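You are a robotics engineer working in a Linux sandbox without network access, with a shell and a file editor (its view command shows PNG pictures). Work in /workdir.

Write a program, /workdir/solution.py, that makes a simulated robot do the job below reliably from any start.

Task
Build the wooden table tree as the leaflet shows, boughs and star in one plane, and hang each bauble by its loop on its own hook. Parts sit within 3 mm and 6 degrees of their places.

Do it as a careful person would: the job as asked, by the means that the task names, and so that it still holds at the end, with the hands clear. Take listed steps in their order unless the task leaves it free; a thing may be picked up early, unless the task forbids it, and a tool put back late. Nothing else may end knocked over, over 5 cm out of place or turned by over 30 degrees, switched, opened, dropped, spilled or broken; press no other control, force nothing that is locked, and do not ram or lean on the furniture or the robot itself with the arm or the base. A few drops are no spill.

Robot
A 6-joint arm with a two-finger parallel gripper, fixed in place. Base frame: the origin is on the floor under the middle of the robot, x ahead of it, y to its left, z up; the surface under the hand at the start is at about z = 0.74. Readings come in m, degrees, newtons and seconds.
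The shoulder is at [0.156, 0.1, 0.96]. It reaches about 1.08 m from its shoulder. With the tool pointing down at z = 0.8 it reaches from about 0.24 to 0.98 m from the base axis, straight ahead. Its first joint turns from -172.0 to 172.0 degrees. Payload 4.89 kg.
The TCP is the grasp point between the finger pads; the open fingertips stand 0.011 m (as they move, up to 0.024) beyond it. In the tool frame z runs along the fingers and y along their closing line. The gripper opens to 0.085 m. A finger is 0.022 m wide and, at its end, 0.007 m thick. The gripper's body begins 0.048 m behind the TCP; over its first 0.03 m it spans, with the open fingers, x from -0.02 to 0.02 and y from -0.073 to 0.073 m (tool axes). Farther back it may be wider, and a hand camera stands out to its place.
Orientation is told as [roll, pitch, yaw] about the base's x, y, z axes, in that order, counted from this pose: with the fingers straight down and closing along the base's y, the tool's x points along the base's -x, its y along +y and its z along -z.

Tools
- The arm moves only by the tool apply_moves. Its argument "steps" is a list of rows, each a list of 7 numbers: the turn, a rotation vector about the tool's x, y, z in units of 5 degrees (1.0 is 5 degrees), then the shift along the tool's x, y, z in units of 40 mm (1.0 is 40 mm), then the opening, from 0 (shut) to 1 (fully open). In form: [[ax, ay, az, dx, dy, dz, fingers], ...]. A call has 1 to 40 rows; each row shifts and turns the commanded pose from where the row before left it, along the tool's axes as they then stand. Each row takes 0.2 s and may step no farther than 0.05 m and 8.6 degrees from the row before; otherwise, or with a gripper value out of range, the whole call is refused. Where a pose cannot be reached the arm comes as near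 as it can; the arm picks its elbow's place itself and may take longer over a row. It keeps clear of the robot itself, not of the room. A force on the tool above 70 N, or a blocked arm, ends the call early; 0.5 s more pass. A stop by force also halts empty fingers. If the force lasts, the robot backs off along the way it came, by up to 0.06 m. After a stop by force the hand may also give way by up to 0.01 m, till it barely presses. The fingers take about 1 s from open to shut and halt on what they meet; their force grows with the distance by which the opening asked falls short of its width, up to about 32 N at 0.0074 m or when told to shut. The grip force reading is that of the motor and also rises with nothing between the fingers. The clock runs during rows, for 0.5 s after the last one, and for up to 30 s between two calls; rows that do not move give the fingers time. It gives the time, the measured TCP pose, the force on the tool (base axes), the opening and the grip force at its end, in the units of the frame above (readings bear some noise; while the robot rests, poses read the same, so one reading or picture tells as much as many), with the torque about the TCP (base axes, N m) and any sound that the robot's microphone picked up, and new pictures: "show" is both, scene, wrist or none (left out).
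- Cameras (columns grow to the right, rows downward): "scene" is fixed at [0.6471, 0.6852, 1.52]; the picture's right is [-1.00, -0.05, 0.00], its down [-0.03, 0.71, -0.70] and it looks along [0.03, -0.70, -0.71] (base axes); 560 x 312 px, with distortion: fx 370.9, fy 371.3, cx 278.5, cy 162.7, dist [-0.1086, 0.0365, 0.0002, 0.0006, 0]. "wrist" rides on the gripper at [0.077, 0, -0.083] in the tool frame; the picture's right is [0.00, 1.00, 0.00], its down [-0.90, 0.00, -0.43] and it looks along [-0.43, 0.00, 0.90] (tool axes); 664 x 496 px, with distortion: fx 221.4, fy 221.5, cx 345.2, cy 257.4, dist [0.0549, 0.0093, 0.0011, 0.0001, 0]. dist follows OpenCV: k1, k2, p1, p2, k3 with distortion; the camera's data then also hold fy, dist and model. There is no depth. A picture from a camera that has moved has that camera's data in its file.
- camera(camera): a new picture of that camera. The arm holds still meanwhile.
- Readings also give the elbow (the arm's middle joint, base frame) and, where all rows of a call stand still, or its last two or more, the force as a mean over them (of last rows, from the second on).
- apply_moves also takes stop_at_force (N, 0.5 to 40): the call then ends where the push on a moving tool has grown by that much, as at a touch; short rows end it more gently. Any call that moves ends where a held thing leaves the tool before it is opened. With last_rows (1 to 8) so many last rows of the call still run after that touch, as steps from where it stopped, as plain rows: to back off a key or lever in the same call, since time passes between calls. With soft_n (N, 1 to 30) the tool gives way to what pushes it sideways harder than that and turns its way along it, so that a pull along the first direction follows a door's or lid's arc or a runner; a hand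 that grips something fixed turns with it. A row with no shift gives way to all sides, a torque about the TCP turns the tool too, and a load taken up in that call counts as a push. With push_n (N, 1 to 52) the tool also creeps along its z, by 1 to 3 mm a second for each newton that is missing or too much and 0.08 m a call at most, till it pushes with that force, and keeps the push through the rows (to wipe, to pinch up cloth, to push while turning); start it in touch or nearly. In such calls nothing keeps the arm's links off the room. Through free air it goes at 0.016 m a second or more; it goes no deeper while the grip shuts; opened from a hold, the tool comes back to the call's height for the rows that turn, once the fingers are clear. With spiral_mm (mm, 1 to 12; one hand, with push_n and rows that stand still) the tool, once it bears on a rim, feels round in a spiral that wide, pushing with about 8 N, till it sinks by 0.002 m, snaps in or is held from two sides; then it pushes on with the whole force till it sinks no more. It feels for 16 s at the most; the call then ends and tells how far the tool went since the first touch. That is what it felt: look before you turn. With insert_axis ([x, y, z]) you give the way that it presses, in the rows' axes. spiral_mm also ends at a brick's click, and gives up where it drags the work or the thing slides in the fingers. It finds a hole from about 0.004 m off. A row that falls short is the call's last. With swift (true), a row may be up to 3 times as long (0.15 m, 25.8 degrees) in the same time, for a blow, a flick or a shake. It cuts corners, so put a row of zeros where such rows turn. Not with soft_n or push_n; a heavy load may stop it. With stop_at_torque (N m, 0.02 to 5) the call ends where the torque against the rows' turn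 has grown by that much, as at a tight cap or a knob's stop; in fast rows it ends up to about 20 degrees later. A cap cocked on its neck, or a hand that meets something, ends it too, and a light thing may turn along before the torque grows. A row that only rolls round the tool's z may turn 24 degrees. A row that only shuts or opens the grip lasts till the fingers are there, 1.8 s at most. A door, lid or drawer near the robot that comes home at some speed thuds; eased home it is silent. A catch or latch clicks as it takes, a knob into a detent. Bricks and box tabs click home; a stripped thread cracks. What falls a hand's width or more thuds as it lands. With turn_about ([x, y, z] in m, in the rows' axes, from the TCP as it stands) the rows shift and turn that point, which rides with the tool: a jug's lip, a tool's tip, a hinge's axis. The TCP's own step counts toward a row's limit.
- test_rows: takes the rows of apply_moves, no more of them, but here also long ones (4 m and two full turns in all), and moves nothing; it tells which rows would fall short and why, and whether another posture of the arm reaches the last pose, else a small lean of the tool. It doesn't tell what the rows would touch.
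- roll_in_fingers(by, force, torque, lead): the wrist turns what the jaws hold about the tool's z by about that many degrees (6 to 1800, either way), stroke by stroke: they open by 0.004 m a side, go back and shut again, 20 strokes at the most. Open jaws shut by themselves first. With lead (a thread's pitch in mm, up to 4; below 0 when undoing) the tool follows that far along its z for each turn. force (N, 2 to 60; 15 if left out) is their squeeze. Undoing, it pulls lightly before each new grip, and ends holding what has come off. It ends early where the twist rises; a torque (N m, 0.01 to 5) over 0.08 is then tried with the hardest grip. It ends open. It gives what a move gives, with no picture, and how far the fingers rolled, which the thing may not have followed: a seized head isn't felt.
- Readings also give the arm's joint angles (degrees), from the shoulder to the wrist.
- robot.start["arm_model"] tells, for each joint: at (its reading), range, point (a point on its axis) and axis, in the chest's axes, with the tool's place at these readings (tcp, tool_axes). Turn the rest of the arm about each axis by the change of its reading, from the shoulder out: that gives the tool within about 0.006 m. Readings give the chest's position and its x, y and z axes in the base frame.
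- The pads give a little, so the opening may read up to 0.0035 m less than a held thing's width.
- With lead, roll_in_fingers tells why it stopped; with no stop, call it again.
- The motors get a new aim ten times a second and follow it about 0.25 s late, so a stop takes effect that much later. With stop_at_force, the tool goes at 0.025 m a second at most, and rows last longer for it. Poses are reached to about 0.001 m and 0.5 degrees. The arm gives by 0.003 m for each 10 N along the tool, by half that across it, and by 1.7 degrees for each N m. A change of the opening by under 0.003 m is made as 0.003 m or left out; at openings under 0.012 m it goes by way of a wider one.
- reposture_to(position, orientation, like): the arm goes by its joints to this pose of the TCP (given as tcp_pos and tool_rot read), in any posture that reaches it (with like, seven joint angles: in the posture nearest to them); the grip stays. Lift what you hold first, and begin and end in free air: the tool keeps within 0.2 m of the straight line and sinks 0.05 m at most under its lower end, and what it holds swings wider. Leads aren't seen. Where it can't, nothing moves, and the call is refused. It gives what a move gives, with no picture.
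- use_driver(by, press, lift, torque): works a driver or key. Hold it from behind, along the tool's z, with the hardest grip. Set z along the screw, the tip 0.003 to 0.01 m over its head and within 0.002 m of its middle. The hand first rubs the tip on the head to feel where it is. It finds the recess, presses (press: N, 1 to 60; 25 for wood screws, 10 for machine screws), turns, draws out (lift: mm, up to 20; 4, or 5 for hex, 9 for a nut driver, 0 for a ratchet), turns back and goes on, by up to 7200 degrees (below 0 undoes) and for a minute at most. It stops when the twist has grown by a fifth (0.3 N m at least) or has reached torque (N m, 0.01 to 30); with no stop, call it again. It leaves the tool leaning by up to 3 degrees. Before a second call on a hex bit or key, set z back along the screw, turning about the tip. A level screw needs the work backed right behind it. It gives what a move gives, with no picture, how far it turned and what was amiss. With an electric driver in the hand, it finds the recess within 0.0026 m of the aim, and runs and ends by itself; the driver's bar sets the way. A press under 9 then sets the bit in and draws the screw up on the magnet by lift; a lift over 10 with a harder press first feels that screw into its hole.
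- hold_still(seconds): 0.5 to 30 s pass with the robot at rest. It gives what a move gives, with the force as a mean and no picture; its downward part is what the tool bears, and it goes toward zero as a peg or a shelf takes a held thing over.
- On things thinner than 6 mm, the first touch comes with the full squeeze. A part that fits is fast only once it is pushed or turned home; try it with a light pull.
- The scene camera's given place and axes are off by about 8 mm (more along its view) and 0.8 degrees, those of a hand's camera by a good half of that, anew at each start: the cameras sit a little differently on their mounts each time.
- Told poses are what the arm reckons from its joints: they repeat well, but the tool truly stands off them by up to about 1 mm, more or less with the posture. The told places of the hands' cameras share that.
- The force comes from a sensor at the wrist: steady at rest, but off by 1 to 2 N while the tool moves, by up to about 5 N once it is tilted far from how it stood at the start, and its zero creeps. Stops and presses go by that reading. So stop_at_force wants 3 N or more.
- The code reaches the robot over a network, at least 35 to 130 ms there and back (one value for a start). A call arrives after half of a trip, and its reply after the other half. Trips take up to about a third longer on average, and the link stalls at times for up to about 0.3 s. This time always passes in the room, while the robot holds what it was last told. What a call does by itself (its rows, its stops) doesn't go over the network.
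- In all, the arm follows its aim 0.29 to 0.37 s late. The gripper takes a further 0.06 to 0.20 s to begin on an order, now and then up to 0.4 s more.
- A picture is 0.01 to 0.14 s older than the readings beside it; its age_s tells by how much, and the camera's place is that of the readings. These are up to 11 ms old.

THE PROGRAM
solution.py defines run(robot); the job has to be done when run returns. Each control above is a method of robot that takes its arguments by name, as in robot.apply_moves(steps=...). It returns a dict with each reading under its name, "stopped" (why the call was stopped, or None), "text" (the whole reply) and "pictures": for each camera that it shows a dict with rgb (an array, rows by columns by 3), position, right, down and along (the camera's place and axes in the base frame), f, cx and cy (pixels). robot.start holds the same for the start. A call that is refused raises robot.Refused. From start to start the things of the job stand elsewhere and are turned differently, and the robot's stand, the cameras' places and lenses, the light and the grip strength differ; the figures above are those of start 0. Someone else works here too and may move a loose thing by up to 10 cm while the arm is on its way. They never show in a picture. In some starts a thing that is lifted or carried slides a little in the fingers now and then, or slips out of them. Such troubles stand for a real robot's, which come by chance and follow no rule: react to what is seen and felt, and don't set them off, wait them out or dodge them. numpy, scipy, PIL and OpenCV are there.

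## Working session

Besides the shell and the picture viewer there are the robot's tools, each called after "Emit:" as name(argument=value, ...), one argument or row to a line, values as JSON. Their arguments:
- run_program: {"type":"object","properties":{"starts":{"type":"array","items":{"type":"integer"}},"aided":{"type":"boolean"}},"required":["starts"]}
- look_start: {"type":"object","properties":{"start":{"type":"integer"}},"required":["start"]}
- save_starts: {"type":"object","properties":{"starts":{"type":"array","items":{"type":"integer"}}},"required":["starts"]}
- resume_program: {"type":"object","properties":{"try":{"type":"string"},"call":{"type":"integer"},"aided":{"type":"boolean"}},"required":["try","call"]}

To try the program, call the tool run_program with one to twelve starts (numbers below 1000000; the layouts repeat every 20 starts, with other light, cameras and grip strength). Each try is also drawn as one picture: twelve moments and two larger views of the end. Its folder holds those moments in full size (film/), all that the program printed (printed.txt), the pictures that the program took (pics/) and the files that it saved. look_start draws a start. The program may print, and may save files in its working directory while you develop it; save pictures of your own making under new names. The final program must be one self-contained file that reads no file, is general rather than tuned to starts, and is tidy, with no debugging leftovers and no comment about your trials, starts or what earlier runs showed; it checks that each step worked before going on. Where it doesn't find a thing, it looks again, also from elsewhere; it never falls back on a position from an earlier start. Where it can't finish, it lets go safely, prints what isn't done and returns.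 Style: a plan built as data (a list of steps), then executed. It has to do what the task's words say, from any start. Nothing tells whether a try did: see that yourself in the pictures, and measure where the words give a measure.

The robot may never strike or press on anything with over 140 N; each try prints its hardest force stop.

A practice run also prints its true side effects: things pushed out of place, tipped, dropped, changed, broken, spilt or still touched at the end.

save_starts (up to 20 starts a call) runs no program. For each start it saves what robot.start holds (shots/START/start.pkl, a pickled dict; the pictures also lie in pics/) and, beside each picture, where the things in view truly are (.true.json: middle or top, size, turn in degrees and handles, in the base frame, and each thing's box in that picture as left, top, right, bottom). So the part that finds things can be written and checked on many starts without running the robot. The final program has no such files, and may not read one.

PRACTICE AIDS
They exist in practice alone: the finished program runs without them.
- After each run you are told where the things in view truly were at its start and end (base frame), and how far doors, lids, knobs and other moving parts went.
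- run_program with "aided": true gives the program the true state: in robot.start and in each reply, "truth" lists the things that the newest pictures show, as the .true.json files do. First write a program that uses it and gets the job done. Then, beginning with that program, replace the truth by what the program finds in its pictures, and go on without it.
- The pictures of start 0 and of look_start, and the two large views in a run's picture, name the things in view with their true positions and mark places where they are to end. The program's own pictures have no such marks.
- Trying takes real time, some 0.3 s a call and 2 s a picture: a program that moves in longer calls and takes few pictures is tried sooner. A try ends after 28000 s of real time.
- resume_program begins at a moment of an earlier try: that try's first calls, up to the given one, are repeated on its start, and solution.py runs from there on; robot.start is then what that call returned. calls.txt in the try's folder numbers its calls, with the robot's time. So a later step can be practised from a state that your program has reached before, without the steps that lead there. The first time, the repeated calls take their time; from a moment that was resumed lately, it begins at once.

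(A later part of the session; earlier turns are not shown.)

```bash
cd /workdir && ls -la . src dev && cat src/a_geometry.py src/b_shapes.py
```

```text
.:
total 68
drwxr-xr-x  9 agent agent  4096 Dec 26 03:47 .
drwxr-xr-x 22 root  root   4096 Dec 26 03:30 ..
drwxr-xr-x  2 agent agent  4096 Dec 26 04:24 dev
drwxr-xr-x  2 agent agent  4096 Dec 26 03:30 pics
drwxr-xr-x 27 agent agent  4096 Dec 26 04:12 runs
drwxr-xr-x 22 agent agent  4096 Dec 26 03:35 shots
-rw-r--r--  1 agent agent 25528 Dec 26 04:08 solution.py
drwxr-xr-x  2 agent agent  4096 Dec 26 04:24 src
drwxr-xr-x  3 agent agent  4096 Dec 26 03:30 start0
drwxr-xr-x  2 agent agent  4096 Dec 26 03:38 v

dev:
total 1444
drwxr-xr-x 2 agent agent    4096 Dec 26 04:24 .
drwxr-xr-x 9 agent agent    4096 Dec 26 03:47 ..
-rw-r--r-- 1 agent agent    2355 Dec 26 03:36 base.py
-rw-r--r-- 1 agent agent    1059 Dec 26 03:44 cal0.py
-rw-r--r-- 1 agent agent    2063 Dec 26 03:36 e1.py
-rw-r--r-- 1 agent agent    2120 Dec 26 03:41 e2.py
-rw-r--r-- 1 agent agent     176 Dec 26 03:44 eye0.npy
-rw-r--r-- 1 agent agent     536 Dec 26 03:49 harness.py
-rw-r--r-- 1 agent agent    1515 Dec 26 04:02 lay.py
-rw-r--r-- 1 agent agent    1072 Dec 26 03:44 meas0.py
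-rw-r--r-- 1 agent agent     821 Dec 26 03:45 meas1.py
-rw-r--r-- 1 agent agent     840 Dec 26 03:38 mont.py
-rw-r--r-- 1 agent agent 1326537 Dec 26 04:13 mounts.pkl
-rw-r--r-- 1 agent agent    1672 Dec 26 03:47 t1.py
-rw-r--r-- 1 agent agent     436 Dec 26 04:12 t10.py
-rw-r--r-- 1 agent agent    1106 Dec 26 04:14 t11.py
-rw-r--r-- 1 agent agent     740 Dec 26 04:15 t12.py
-rw-r--r-- 1 agent agent    1512 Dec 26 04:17 t13.py
-rw-r--r-- 1 agent agent     723 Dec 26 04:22 t14.py
-rw-r--r-- 1 agent agent     871 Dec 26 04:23 t15.py
-rw-r--r-- 1 agent agent    1260 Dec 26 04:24 t16.py
-rw-r--r-- 1 agent agent    3645 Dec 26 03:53 t2.py
-rw-r--r-- 1 agent agent     938 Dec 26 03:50 t3.py
-rw-r--r-- 1 agent agent    1856 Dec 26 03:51 t4.py
-rw-r--r-- 1 agent agent    1308 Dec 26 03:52 t5.py
-rw-r--r-- 1 agent agent    2151 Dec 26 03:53 t6.py
-rw-r--r-- 1 agent agent     898 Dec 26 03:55 t7.py
-rw-r--r-- 1 agent agent     692 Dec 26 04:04 t8.py
-rw-r--r-- 1 agent agent     382 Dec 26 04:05 t9.py
-rw-r--r-- 1 agent agent    2644 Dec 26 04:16 tools.py
-rw-r--r-- 1 agent agent    2465 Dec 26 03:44 vis0.py
-rw-r--r-- 1 agent agent    1772 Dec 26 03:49 x1.py
-rw-r--r-- 1 agent agent    1044 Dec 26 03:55 x2.py
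-rw-r--r-- 1 agent agent     601 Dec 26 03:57 x3.py
-rw-r--r-- 1 agent agent    1257 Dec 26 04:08 x4.py
-rw-r--r-- 1 agent agent    4499 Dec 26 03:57 x_common.py
-rwxr-xr-x 1 agent agent      74 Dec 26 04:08 xb.sh

src:
total 68
drwxr-xr-x 2 agent agent 4096 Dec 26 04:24 .
drwxr-xr-x 9 agent agent 4096 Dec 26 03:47 ..
-rw-r--r-- 1 agent agent 2227 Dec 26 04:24 a_geometry.py
-rw-r--r-- 1 agent agent 8823 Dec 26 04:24 b_shapes.py
-rw-r--r-- 1 agent agent 8665 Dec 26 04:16 c_vision.py
-rw-r--r-- 1 agent agent 2462 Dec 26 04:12 d_calibration.py
-rw-r--r-- 1 agent agent 6381 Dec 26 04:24 d_finding.py
-rw-r--r-- 1 agent agent 6714 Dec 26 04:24 e_room.py
-rw-r--r-- 1 agent agent 1813 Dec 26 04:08 f_arm.py
-rw-r--r-- 1 agent agent 6322 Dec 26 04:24 g_plan.py
"""Builds the wooden table tree and hangs its baubles.

Every part is measured with the hand camera just before it is taken, again in the fingers, and once
more after it has been let go. Lengths are in metres and angles in degrees; a pose is a 4 x 4 matrix.
"""
import copy
import dataclasses
import functools
import heapq
import itertools
import math

import cv2
import numpy as np
from scipy.optimize import least_squares
from scipy.spatial import ConvexHull, cKDTree
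from scipy.spatial.transform import Rotation

MM = 0.001
TABLE = 0.74
X, Y, Z = np.eye(3)


class Trouble(Exception):
    """A step did not work out."""


# ---------------------------------------------------------------- poses

def pose(place=(0, 0, 0), turn=(0, 0, 0)):
    """The pose at a place, turned by a rotation vector."""
    T = np.eye(4)
    T[:3, :3] = cv2.Rodrigues(np.radians(np.array(turn, float)))[0]
    T[:3, 3] = place
    return T


def upright(place, yaw):
    return pose(place, (0, 0, yaw))


def tool_pose(place, yaw, lean=0.0):
    """The hand pointing down and leaning ahead along yaw; its camera is behind, looking that way."""
    return upright(place, yaw) @ pose(turn=(0, 180 - lean, 0))


def inverse(T):
    return np.linalg.inv(T)


def carry(T, points):
    return np.asarray(points, float) @ T[:3, :3].T + T[:3, 3]


def shifted(T, by):
    T = T.copy()
    T[:3, 3] += by
    return T


def turn_of(T):
    return Rotation.from_matrix(T[:3, :3]).as_rotvec(degrees=True)


def yaw_of(T):
    return math.degrees(math.atan2(T[1, 0], T[0, 0]))


def tilt_of(T):
    return math.degrees(math.acos(np.clip(T[2, 2], -1, 1)))


def heading(yaw):
    return np.array([math.cos(math.radians(yaw)), math.sin(math.radians(yaw)), 0.0])


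def wrap(angle, period=360.0):
    return (angle + period / 2) % period - period / 2


def norm(v):
    return np.linalg.norm(v, axis=-1)


def unit(v):
    return v / np.maximum(norm(v), 1e-12)[..., None]


def apart(A, B):
    """Distance and angle between two poses."""
    return norm(A[:3, 3] - B[:3, 3]), norm(turn_of(inverse(A) @ B))


def between(A, B, share):
    T = A @ pose(turn=turn_of(inverse(A) @ B) * share)
    T[:3, 3] = A[:3, 3] + (B[:3, 3] - A[:3, 3]) * share
    return T


# ---------------------------------------------------------------- the parts' shapes
# A part's origin is the middle of its underside (a bauble's: of its ball), z is up, x is lengthwise.

class Shape:
    """Marks along the edges and wires one can see, convex solids that hide them, and boxes to keep clear of.

    It is put together in mm.
    """

    def __init__(self, ball=0.0):
        self.ball, self.solids, self.bulk = ball, [], []
        self.points, self.tangents = np.zeros((0, 3)), np.zeros((0, 3))
        self.radii, self.lines = np.zeros(0), np.zeros(0, int)

    def solid(self, corners):
        self.solids.append(np.unique(ConvexHull(np.array(corners) * MM).equations.round(7), axis=0))
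        return self

    def block(self, xs, ys, zs, turn=(0, 0, 0)):
        spans = np.array([xs, ys, zs]) * MM
        self.bulk.append((pose(turn=turn) @ pose(spans.mean(1)), np.ptp(spans, axis=1) / 2))
        return self

    def marks(self, points, tangents, radius=0.0):
        self.lines = np.r_[self.lines, np.full(len(points), len(self.points))]
        self.points = np.r_[self.points, points * MM]
        self.tangents = np.r_[self.tangents, unit(tangents)]
        self.radii = np.r_[self.radii, np.full(len(points), radius * MM)]
        return self

    def line(self, *corners, radius=0.0, spacing=2.0):
        for a, b in zip(np.array(corners[:-1], float), np.array(corners[1:], float)):
            count = max(2, round(norm(b - a) / spacing))
            shares = (np.arange(count)[:, None] + 1) / (count + 1)
            self.marks(a + shares * (b - a), np.tile(b - a, (count, 1)), radius)
        return self

    def square(self, width, z, depth=None, spacing=2.0):
        x, y = width / 2, (depth or width) / 2
        return self.line((x, y, z), (-x, y, z), (-x, -y, z), (x, -y, z), (x, y, z), spacing=spacing)

    def box(self, width, depth, low, high, spacing=2.0):
        feet = list(itertools.product((-width / 2, width / 2), (-depth / 2, depth / 2)))
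        for x, y in feet:
            self.line((x, y, low), (x, y, high), spacing=spacing)
        self.square(width, high, depth, spacing).block((-width / 2, width / 2), (-depth / 2, depth / 2), (low, high))
        return self.solid([(x, y, z) for x, y in feet for z in (low, high)])

    def slab(self, outline, pieces, thickness, creases):
        """An outline in x and z, cut from a plank; pieces list the corners of its convex parts."""
        sides = (-thickness / 2, thickness / 2)
        for y in sides:
            self.line(*[(x, y, z) for x, z in outline + outline[:1]])
        for i in creases:
            self.line(*[(outline[i][0], y, outline[i][1]) for y in sides])
        for piece in pieces:
            self.solid([(outline[i][0], y, outline[i][1]) for i in piece for y in sides])
        return self

    def seen_from(self, eye):
        """The shape with marks round the outline of its ball, if it has one."""
        if not self.ball:
            return self
        towards, share = unit(eye), min(self.ball / norm(eye), 0.9)
        ring = circle(1, 40) @ np.linalg.svd(towards[None])[2][1:]
        outline = self.ball / MM * (share * towards + math.sqrt(1 - share ** 2) * ring)
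        return copy.copy(self).marks(outline, np.cross(towards, ring))

    def hides(self, points, eye):
        """Which of these points are out of sight from the eye, all in the shape's own frame."""
        hidden = np.zeros(len(points), bool)
        for planes in self.solids:
            out = points @ planes[:, :3].T + planes[:, 3] + 0.05 * MM
            rate = (eye - points) @ planes[:, :3].T
            cut = -out / np.where(np.abs(rate) < 1e-12, 1e-12, rate)
            enter = np.where(rate < 0, cut, 0).max(1)
            leave = np.where(rate >= 0, cut, 1).min(1)
            hidden |= np.maximum(enter, 0) < np.minimum(leave, 1)
        return hidden


BEVEL = 0.3  # mm by which broken edges make a wooden part look narrower
FOOT_RADIUS, FOOT_HEIGHT, FOOT_FLOOR = 85 * MM, 36 * MM, 6 * MM
TRUNK_STEPS = ((20, 0, 82), (16, 82, 146), (12, 146, 210), (8, 210, 266))  # width, from, to in mm
TRUNK_HEIGHT, HOLDER_HEIGHT, HOLDER_FLOOR = 266 * MM, 30 * MM, 5 * MM
BOUGH_HEIGHT, BOUGH_WIDTH = 34 * MM, 24 * MM
HOOK = ((0, 7.0), (12.5, 4.0), (23.5, 10.0))  # root, dip and tip in mm: out from the bough's end, and up
BOARD_HEIGHT, BALL_RADIUS, BALL_SUNK = 26 * MM, 14 * MM, 4 * MM
LOOP_HEIGHT, LOOP_RADIUS = 24.8 * MM, 7.5 * MM
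PACKING = [(colour, x * MM, y * MM) for colour, y in (("red", -85), ("silver", -29), ("blue", 27)) for x in (-30, 30)]
PACKING += [("gold", 0.0, 92 * MM)]  # what stands where on the board


def circle(radius, count, first=0.0, last=360.0):
    angles = np.radians(np.linspace(first, last, count, endpoint=False))
    return radius * np.c_[np.cos(angles), np.sin(angles)]


def foot_shape(with_rim):
    shape = Shape().square(20.5, 36.3, spacing=1.5).solid([(x, y, z) for x, y in circle(82, 24) for z in (0, 35.4)])
    for turn in (0, 45, 90, 135):
        shape.block((-85, 85), (-35, 35), (0, 36), (0, 0, turn))
    if with_rim:
        rim = circle(83.4, 90)
        shape.marks(np.c_[rim, np.full(90, 35.5)], np.c_[-rim[:, 1], rim[:, 0], np.zeros(90)])
    return shape


def trunk_shape():
    shape = Shape()
    for width, low, high in TRUNK_STEPS:
        shape.box(width - BEVEL, width - BEVEL, low, high, spacing=2.5)
    return shape.square(20 - BEVEL, 0)


def bough_shape(half, hole):
    right = [(half, 0), (half, 11), (0.6 * half, 15.3), (16, 34)]
    outline = right + [(-x, z) for x, z in right[::-1]]
    shape = Shape().slab(outline, [(0, 1, 2, 5, 6, 7), (2, 3, 4, 5)], 24 - BEVEL, (0, 1, 3, 4, 6, 7))
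    for side in (-1, 1):
        shape.line(*[(side * (half + out), 0, up) for out, up in HOOK], radius=1.2)
    for reach, top in ((half, 15), (0.6 * half, 24), (0.3 * half + 8, 34)):
        shape.block((-reach, reach), (-12, 12), (0, top))
    return shape.block((-half - 25, half + 25), (-1.5, 1.5), (3, 11)).square(hole, 34, spacing=1.5)


def star_shape():
    left = [(-7.5, 53.6), (-28.3, 52.4), (-12.4, 39.3), (-17.4, 19.5), (-8, 25.3), (-8, 0)]
    outline = [(0, 72.7)] + left + [(-x, z) for x, z in left[::-1]]
    pieces = [(12, 0, 1), (1, 2, 3), (10, 11, 12), (3, 4, 5), (8, 9, 10), (5, 6, 7, 8), (1, 3, 5, 8, 10, 12)]
    shape = Shape().slab(outline, pieces, 14, (0, 2, 4, 6, 7, 9, 11))
    return shape.block((-8, 8), (-7, 7), (0, 73)).block((-29, 29), (-7, 7), (19, 54))


def bauble_shape():
    """The loop stands in the plane of y and z."""
    loop = circle(LOOP_RADIUS / MM, 30, -55, 245)
    ball = [(x * math.cos(t), y * math.cos(t), 13.8 * math.sin(t))
            for x, y in circle(13.8, 10) for t in np.radians([-80, -50, -17, 17, 50, 80])]
    flat = np.zeros(len(loop))
    shape = Shape(BALL_RADIUS).solid(ball).block((-13, 13), (-13, 13), (-13, 13)).block((-2, 2), (-8, 8), (13, 33))
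    return shape.marks(np.c_[flat, loop] + (0, 0, LOOP_HEIGHT / MM), np.c_[flat, -loop[:, 1], loop[:, 0]], radius=0.7)


def finger_reach(gap):
    """How far the fingertips stand beyond the TCP at an opening."""
    return (math.sqrt(57.0 ** 2 - (gap / MM / 2 - 5) ** 2) - 32) * MM


@functools.cache
def hand_shape(gap):
    """The gripper with its camera in the tool frame, a little stouter than it is."""
    shape, pad, tip = Shape(), gap / MM / 2, finger_reach(gap) / MM
    for side in (-1, 1):
        shape.solid([(x, side * y, z) for x in (-12, 12) for y, z in
                     ((pad - 0.5, tip + 1), (pad + 9, tip + 1), (pad + 14, tip - 38), (pad - 0.5, tip - 38))])
        shape.solid([(x, side * y, z) for x in (-20, 20) for y, z in
                     ((pad - 0.5, tip - 38), (pad + 34, tip - 44), (75, -80), (5, -80))])
        for half, thick, span in ((11, 9, (tip - 19, tip)), (11, 15, (tip - 40, tip - 19)), (20, 34, (-80, tip - 40))):
            shape.block((-half, half), (side * pad, side * (pad + thick)), span)
    shape.solid(list(itertools.product((-21, 21), (-40, 40), (-80, -56))))
    shape.solid(list(itertools.product((-38, 38), (-45, 45), (-150, -72))))
    shape.block((-21, 21), (-60, 60), (-95, -48)).block((-42, 42), (-45, 45), (-310, -73))
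    return shape.block((-62, 0), (-21, 21), (-129, -73)).block((0, 103), (-22, 22), (-120, -73))


FOOT, FOOT_HOLE = foot_shape(True), foot_shape(False)
TRUNK, STAR, BAUBLE = trunk_shape(), star_shape(), bauble_shape()
HOLDER = Shape().box(80, 80, 0, 30, spacing=4)
BOARD = Shape().box(116, 250, 0, 26, spacing=6)
TABLETOP = Shape().block((-2000, 2000), (-2000, 2000), (-100, 0))
LEAFLET_LEAN = 30  # it leans back along its y from its front edge, with the wall behind it
LEAFLET = (Shape().block((-225, 225), (-8, 40), (0, 316), (-LEAFLET_LEAN, 0, 0))
           .block((-225, 225), (0, 200), (0, 20)).block((-1000, 1000), (215, 400), (0, 1500)))
```

```bash
cd /workdir && cat src/c_vision.py src/d_calibration.py src/d_finding.py
```

```text
# ---------------------------------------------------------------- pictures, and fitting shapes to them

GAMMA = 2.2


class View:
    """A picture with its camera; mount is the correction to the camera's told pose."""

    def __init__(self, picture, mount=None, tool=None, gap=None):
        self.image = picture["rgb"].astype(np.float32)
        self.light = (self.image / 255) ** GAMMA
        self.size = np.array(self.image.shape[1::-1])
        u, _, vt = np.linalg.svd(np.array([picture[axis] for axis in ("right", "down", "along")], float).T)
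        self.told = pose(picture["position"])
        self.told[:3, :3] = u @ vt
        self.camera = self.told if mount is None else self.told @ mount
        self.focal = np.array([picture["f"], picture.get("fy", picture["f"])], float)
        self.middle = np.array([picture["cx"], picture["cy"]], float)
        self.lens = np.array(picture.get("dist", np.zeros(5)), float)
        self.tool = tool
        self.blockers = [] if tool is None else [(hand_shape(round(gap, 3)), tool)]

    @property
    def eye(self):
        return self.camera[:3, 3]

    def behind(self, *blockers):
        """This view with more (shape, pose) pairs in the way."""
        view = copy.copy(self)
        view.blockers = self.blockers + list(blockers)
        return view

    def project(self, points):
        q = (np.asarray(points, float) - self.eye) @ self.camera[:3, :3]
        x, y = np.moveaxis(np.clip(q[..., :2] / np.maximum(q[..., 2:], 1e-6), -2, 2), -1, 0)
        k1, k2, p1, p2, k3 = self.lens
        r = x * x + y * y
        gain = 1 + r * (k1 + r * (k2 + r * k3))
        bent = [x * gain + 2 * p1 * x * y + p2 * (r + 2 * x * x), y * gain + p1 * (r + 2 * y * y) + 2 * p2 * x * y]
        return np.stack(bent, -1) * self.focal + self.middle

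    def rays(self, pixels):
        matrix = np.array([[self.focal[0], 0, self.middle[0]], [0, self.focal[1], self.middle[1]], [0, 0, 1]])
        flat = cv2.undistortPointsIter(np.asarray(pixels, float).reshape(-1, 1, 2), matrix, self.lens,
                                       None, None, (3, 30, 1e-7)).reshape(-1, 2)
        return unit(np.c_[flat, np.ones(len(flat))] @ self.camera[:3, :3].T)

    def at_height(self, pixels, z):
        rays = self.rays(pixels)
        return self.eye + rays * ((z - self.eye[2]) / np.minimum(rays[:, 2], -1e-3))[:, None]

    def frames(self, points, border=4):
        pixels = self.project(points)
        ahead = (np.asarray(points) - self.eye) @ self.camera[:3, 2] > 0.01
        return ahead & np.all((pixels >= border) & (pixels <= self.size - 1 - border), -1)

    def sees(self, points, border=4):
        seen = self.frames(points, border)
        for shape, T in self.blockers:
            back = inverse(T)
            seen[seen] = ~shape.hides(carry(back, points[seen]), carry(back, self.eye))
        return seen

    def colours(self, pixels, image=None, how=cv2.INTER_CUBIC):
        """The colours at an array of pixels, rows by columns by 2."""
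        grid = np.clip(pixels, -10, 5000).astype(np.float32)
        return cv2.remap(self.image if image is None else image, grid[..., 0], grid[..., 1], how,
                         borderMode=cv2.BORDER_REPLICATE)


def marks_in_sight(view, shape, T):
    """The shape's marks that the view shows clear of each other: indices, pixels, normals and weights."""
    points = carry(T, shape.points)
    index = np.flatnonzero(view.sees(points) & ~shape.hides(shape.points, carry(inverse(T), view.eye)))
    pixels = view.project(points[index])
    along = view.project(points[index] + shape.tangents[index] @ T[:3, :3].T * MM) - pixels
    normals = unit(along[:, ::-1] * (1, -1))
    keep = norm(along) > 0.15
    if len(index) > 1:
        i, j = cKDTree(pixels).query_pairs(5.0, output_type="ndarray").T
        gap = np.abs(np.sum((pixels[i] - pixels[j]) * normals[i], 1))
        crowded = ((shape.lines[index[i]] != shape.lines[index[j]]) & (gap > 0.6) & (gap < 2.6)
                   & (np.abs(np.sum(normals[i] * normals[j], 1)) > 0.9))
        keep[i[crowded]] = keep[j[crowded]] = False
    return index[keep], pixels[keep], normals[keep], np.minimum(norm(along)[keep], 1.0)


def contrast(view, image, pixels, normals, widths, offsets):
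    """At these offsets across each mark: the size of the colour step, or how a wire of that half width stands out."""
    spots = pixels[:, None] + offsets[..., None] * normals[:, None]
    along = normals[:, None, ::-1] * (1, -1)

    def band(across):
        centre = spots + across[:, None, None] * normals[:, None]
        return sum(view.colours(centre + k * along, image) for k in (-1, 0, 1)) / 3

    wire = widths > 0
    half = np.where(wire, widths + 1.3, 0.6)
    left, right = band(-half), band(half)
    size = norm(right - left)
    if wire.any():
        core = (band(widths * 0.5) + band(-widths * 0.5)) / 2
        size[wire] = np.sqrt(np.maximum(np.sum((core - left) * (core - right), 2), 0))[wire]
    return size


def find_edges(view, pixels, normals, widths, reach):
    """The offset and strength of the likeliest edge near each mark.

    It is placed in linear light, because there the lens's blur does not shift it to the dark side.
    """
    offsets = np.arange(-reach - 0.5, reach + 0.51, 0.5)
    size = contrast(view, view.image, pixels, normals, widths, offsets[None])
    middle = size[:, 1:-1]
    peaks = (middle >= size[:, :-2]) & (middle >= size[:, 2:])
    merit = peaks * np.sqrt(middle) * np.exp(-0.5 * (offsets[1:-1] / reach) ** 2)
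    rows, best = np.arange(len(pixels)), merit.argmax(1) + 1
    near = offsets[best, None] + np.arange(-3, 4) * 0.5
    linear = contrast(view, view.light, pixels, normals, widths, near)
    top = linear[:, 1:-1].argmax(1) + 1
    a, b, c = (linear[rows, top + k] for k in (-1, 0, 1))
    fine = np.clip(0.5 * (a - c) / np.minimum(a - 2 * b + c, -1e-9), -1, 1)
    return near[rows, top] + 0.5 * fine, np.where(merit.max(1) > 0, size[rows, best], 0)


class Fit:
    """A fitted pose, the share of marks that the pictures bear out, and the doubt left in mm and degrees."""

    def __init__(self, T, support=0.0, doubt=None):
        self.pose, self.support = T, support
        self.doubt = np.full(6, np.inf) if doubt is None else doubt


def matches(view, shape, T, reach):
    """Marks of the shape, where the view shows them, the normals there, weights, and whether each is distinct."""
    shape = shape.seen_from(carry(inverse(T), view.eye))
    index, pixels, normals, weights = marks_in_sight(view, shape, T)
    if len(index) == 0:
        return None
    widths = shape.radii[index] * view.focal[0] / norm(carry(T, shape.points[index]) - view.eye)
    offsets, strength = find_edges(view, pixels, normals, widths, reach)
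    trust = weights * strength ** 2 / (strength ** 2 + 12.0 ** 2) * np.where(widths > 0, 0.3, 1.0)
    return shape.points[index], pixels + offsets[:, None] * normals, normals, trust, weights, strength > 5


def fit(shape, T, views, slack, reaches=(6, 4, 3, 2, 2), pivot=(0, 0, 0)):
    """Moves a pose till the shape's marks lie on the pictures' edges.

    slack tells how far it may be off: mm along and degrees about the shape's axes through the pivot.
    """
    slack = np.array(slack, float)
    free = np.flatnonzero(slack)
    there, back = T @ pose(pivot), pose(-np.array(pivot, float))

    def moved(x):
        step = np.zeros(6)
        step[free] = x
        return there @ pose(step[:3] * MM, step[3:]) @ back

    def misses(x):
        now = moved(x)
        return np.concatenate([np.sum((view.project(carry(now, m[0])) - m[1]) * m[2], 1) for view, m in found])

    x = np.zeros(len(free))
    for reach in reaches:
        found = [(view, m) for view in views if (m := matches(view, shape, moved(x), reach))]
        if sum(len(m[0]) for _, m in found) < 8:
            return Fit(T)
        trust, weights, distinct = (np.concatenate([m[k] for _, m in found]) for k in (3, 4, 5))
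        miss = misses(x)
        slopes = np.stack([(misses(x + 0.01 * e) - miss) / 0.01 for e in np.eye(len(free))], 1)
        step = np.zeros(len(free))
        for scale in np.geomspace(reach * 0.6, reach * 0.25, 6):
            weight = trust / (1 + ((miss + slopes @ step) / scale) ** 2) ** 2
            stiffness = slopes.T @ (slopes * weight[:, None]) + np.diag(slack[free] ** -2.0)
            step = -np.linalg.solve(stiffness, slopes.T @ (weight * miss) + x / slack[free] ** 2)
        x = x + step
    doubt = np.zeros(6)
    doubt[free] = np.sqrt(np.diag(np.linalg.inv(stiffness)))
    return Fit(moved(x), np.average(distinct & (np.abs(misses(x)) < 0.8), weights=weights), doubt)



# ---------------------------------------------------------------- how the hand camera sits on its mount

def features(view):
    grey = cv2.cvtColor(view.image.astype(np.uint8), cv2.COLOR_RGB2GRAY)
    spots, marks = cv2.SIFT_create(contrastThreshold=0.02, enable_precise_upscale=True).detectAndCompute(grey, None)
    if len(spots) < 2:
        return np.zeros((0, 3)), marks
    rays = view.rays([spot.pt for spot in spots])
    keep = (np.array([spot.size for spot in spots]) < 9) & view.sees(view.eye + 0.5 * rays)
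    return rays[keep] @ view.camera[:3, :3], marks[keep]


def calibrate(views):
    """The mount under which rays to the same spot from different views meet, its doubt, and those spots."""
    found, pairs, rays = [features(view) for view in views], [], []
    for (i, (rays_i, marks_i)), (j, (rays_j, marks_j)) in itertools.combinations(enumerate(found), 2):
        if min(len(rays_i), len(rays_j)) > 1 and norm(views[i].eye - views[j].eye) > 0.03:
            for best, second in cv2.BFMatcher().knnMatch(marks_i, marks_j, k=2):
                if best.distance < 0.7 * second.distance:
                    pairs.append((i, j))
                    rays.append((rays_i[best.queryIdx], rays_j[best.trainIdx]))
    if len(pairs) < 50:
        raise Trouble("the pictures have too little in common to check the camera")
    pairs, rays, told = np.array(pairs), np.array(rays), np.array([view.told for view in views])

    def sights(x):
        cameras = (told @ pose(x[:3] * MM, x[3:]))[pairs]
        return cameras[:, :, :3, 3], np.einsum("nkij,nkj->nki", cameras[:, :, :3, :3], rays)

    def misses(x):
        eyes, ways = sights(x)
        normals = np.cross(unit(eyes[:, 1] - eyes[:, 0])[:, None], ways)
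        miss = np.sum(normals[:, 0] * ways[:, 1], 1) / norm(normals.reshape(-1, 6))
        return np.r_[miss * views[0].focal[0], x / (40, 40, 40, 4, 4, 4)]

    x = np.zeros(6)
    for scale in (2.0, 0.6, 0.3):
        solved = least_squares(misses, x, loss="cauchy", f_scale=scale)
        x = solved.x
    eyes, ways = sights(x)
    across = np.cross(ways[:, 0], ways[:, 1])
    depth = np.sum(np.cross(eyes[:, 1] - eyes[:, 0], ways[:, 1]) * across, 1) / norm(across) ** 2
    sound = (np.abs(solved.fun[:-6]) < 0.6) & (depth > 0) & (norm(across) > 0.1)
    doubt = 0.3 * np.sqrt(np.diag(np.linalg.inv(solved.jac.T @ solved.jac)))
    return pose(x[:3] * MM, x[3:]), doubt, (eyes[:, 0] + depth[:, None] * ways[:, 0])[sound]


# ---------------------------------------------------------------- finding things on the table

CELL = 3 * MM


def likeness(view, colour):
    """How much each pixel has of a colour, from 0 to 1."""
    red, green, blue = np.moveaxis(cv2.GaussianBlur(view.image, (0, 0), 0.8), 2, 0)
    total = red + green + blue + 30
    if colour in ("dark", "brown"):
        measure = (0.9 - total / cv2.medianBlur((total / 4).astype(np.uint8), 61).clip(1) / 4) / 0.4
        measure *= (colour == "dark") | ((red > 1.2 * green) & (red < 2.4 * green))
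    elif colour == "silver":
        measure = (blue / total - cv2.medianBlur((blue / total * 400).astype(np.uint8), 61) / 400) / 0.05
        measure *= (blue < red + 10) & (green < red + 10)
    else:
        measure = {"green": (green - red + 0.02 * total) / 0.08, "red": (red - 1.8 * green) / 0.15,
                   "blue": (blue - red + 0.04 * total) / 0.12,
                   "gold": np.minimum(green - 1.8 * blue, 3 * green - 1.5 * red) / 0.1}[colour] / total
    return np.clip(measure, 0, 1).astype(np.float32)


def clear_of_hand(view):
    pixels = np.stack(np.meshgrid(*(np.arange(2, side, 4) for side in view.size)), 2)
    clear = view.sees(view.eye + 0.2 * view.rays(pixels), border=0).reshape(pixels.shape[:2])
    return cv2.resize(clear.astype(np.float32), tuple(view.size))


def stencil(length, width, yaw):
    """Weighs what lies in a rectangle against what lies round it."""
    steps = np.arange(-round(length / 2 / CELL) - 6, round(length / 2 / CELL) + 7) * CELL
    along, across = np.moveaxis(np.abs(carry(upright((0, 0, 0), -yaw), np.dstack(np.meshgrid(steps, steps, [0])))), 2, 0)[:2]
    inside = (along <= length / 2) & (across <= width / 2)
    beyond = np.maximum(along - length / 2, across - width / 2)
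    around = (beyond > 4 * MM) & (beyond < 15 * MM)
    kernel = inside / inside.sum() - around / around.sum()
    if length > 3 * width:
        ends = around & (across <= width / 2)
        kernel -= 0.5 * ends / ends.sum()
    return kernel.astype(np.float32)


def spots(views, colour, heights, length, width, around, reach):
    """Where the views agree on a patch of this colour and size at these heights: (score, x, y, yaw), best first."""
    steps = np.arange(-reach, reach, CELL)
    x, y = np.meshgrid(around[0] + steps, around[1] + steps)
    total, count = np.zeros(x.shape, np.float32), np.zeros(x.shape, np.float32)
    for view in views:
        picture = np.dstack([likeness(view, colour), clear_of_hand(view)])
        for height in heights:
            points = np.dstack([x, y, np.full(x.shape, height)])
            like, clear = np.moveaxis(view.colours(view.project(points), picture, cv2.INTER_LINEAR), 2, 0)
            weight = clear * view.frames(points) / len(heights)
            total += like * weight
            count += weight
    plan = total / (count + 0.2)
    yaws = np.arange(0, 180, 6) if length > 1.5 * width else [0]
    scores = np.array([cv2.filter2D(plan, -1, stencil(length, width, yaw)) for yaw in yaws])
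    best = scores.max(0)
    peaks = np.argwhere((best >= cv2.dilate(best, np.ones((11, 11), np.uint8))) & (best > 0.08))
    return sorted(((best[i, j], x[i, j], y[i, j], yaws[scores[:, i, j].argmax()]) for i, j in peaks), reverse=True)


@dataclasses.dataclass(frozen=True)
class Kind:
    """A sort of part. It shows its colour at some heights over its origin, in a patch of some length and width."""
    shape: Shape
    colour: str
    heights: tuple
    patch: tuple
    turns: tuple = (0,)  # the yaws to try beside the patch's own
    period: int = 180  # the turn after which it looks the same
    width: float = 0.0  # between the fingers
    merit: float = 1.35  # what colour and edges must add up to


def find(kind, views, around, reach, level, tries=5):
    """The likeliest thing of a kind that stands at this level near a place, or None."""
    best, best_merit = None, kind.merit
    patches = spots(views, kind.colour, level + np.array(kind.heights), *kind.patch, around, reach)
    for score, x, y, yaw in patches[:tries]:
        for turn in kind.turns:
            found = fit(kind.shape, upright((x, y, level), yaw + turn), views, (8, 8, 0, 0, 0, 15))
            if found.support + score > best_merit:
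                best, best_merit = found.pose, found.support + score
    return best


def find_leaflet(points, foot):
    """The middle of the leaflet's front edge, from spots in space of which most are print on it."""
    points = points[(np.abs(points[:, 2] - TABLE - 0.14) < 0.13) & (norm(points[:, :2] - foot[:2]) < 0.6)]
    setback = (points[:, 2] - TABLE) * math.tan(math.radians(LEAFLET_LEAN))
    most, best = 30, None
    for yaw in range(360):
        ahead = points @ heading(yaw + 90) - setback
        near = np.abs(ahead[:, None] - ahead[::max(1, len(ahead) // 40)]) < 0.004
        if near.size and near.sum(0).max() > most:
            on = near[:, near.sum(0).argmax()]
            ends = np.percentile(points[on] @ heading(yaw), (1, 99))
            most, best = on.sum(), upright(ends.mean() * heading(yaw) + ahead[on].mean() * heading(yaw + 90) + TABLE * Z, yaw)
    return best


def find_board(views, around, reach):
    """The board under which the coloured things stand as they are packed; the star is at its +y end."""
    seen = {colour: np.array(spots(views, colour, [TABLE + height], size, size, around, reach)[:10]).reshape(-1, 4)
            for colour, height, size in (("red", 0.036, 0.022), ("blue", 0.036, 0.022), ("gold", 0.07, 0.02))}
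    slots = [(seen[colour], np.array([x, y, 0.0])) for colour, x, y in PACKING if colour in seen and len(seen[colour])]
    best, best_merit = None, 1.5
    for (seen_a, a), (seen_b, b) in itertools.combinations(slots, 2):
        for p, q in itertools.product(seen_a[:, 1:3], seen_b[:, 1:3]):
            if abs(norm(q - p) - norm(b - a)) < 0.008:
                yaw = math.degrees(math.atan2(*(q - p)[::-1]) - math.atan2(*(b - a)[1::-1]))
                board = upright((*p, TABLE), yaw) @ pose(-a)
                merit = sum(np.max(them[:, 0] * np.exp(-(norm(them[:, 1:3] - carry(board, slot)[:2]) / 0.01) ** 2))
                            for them, slot in slots)
                if merit > best_merit:
                    best, best_merit = board, merit
    return None if best is None else fit(BOARD, best, views, (4, 4, 0, 0, 0, 3)).pose
```

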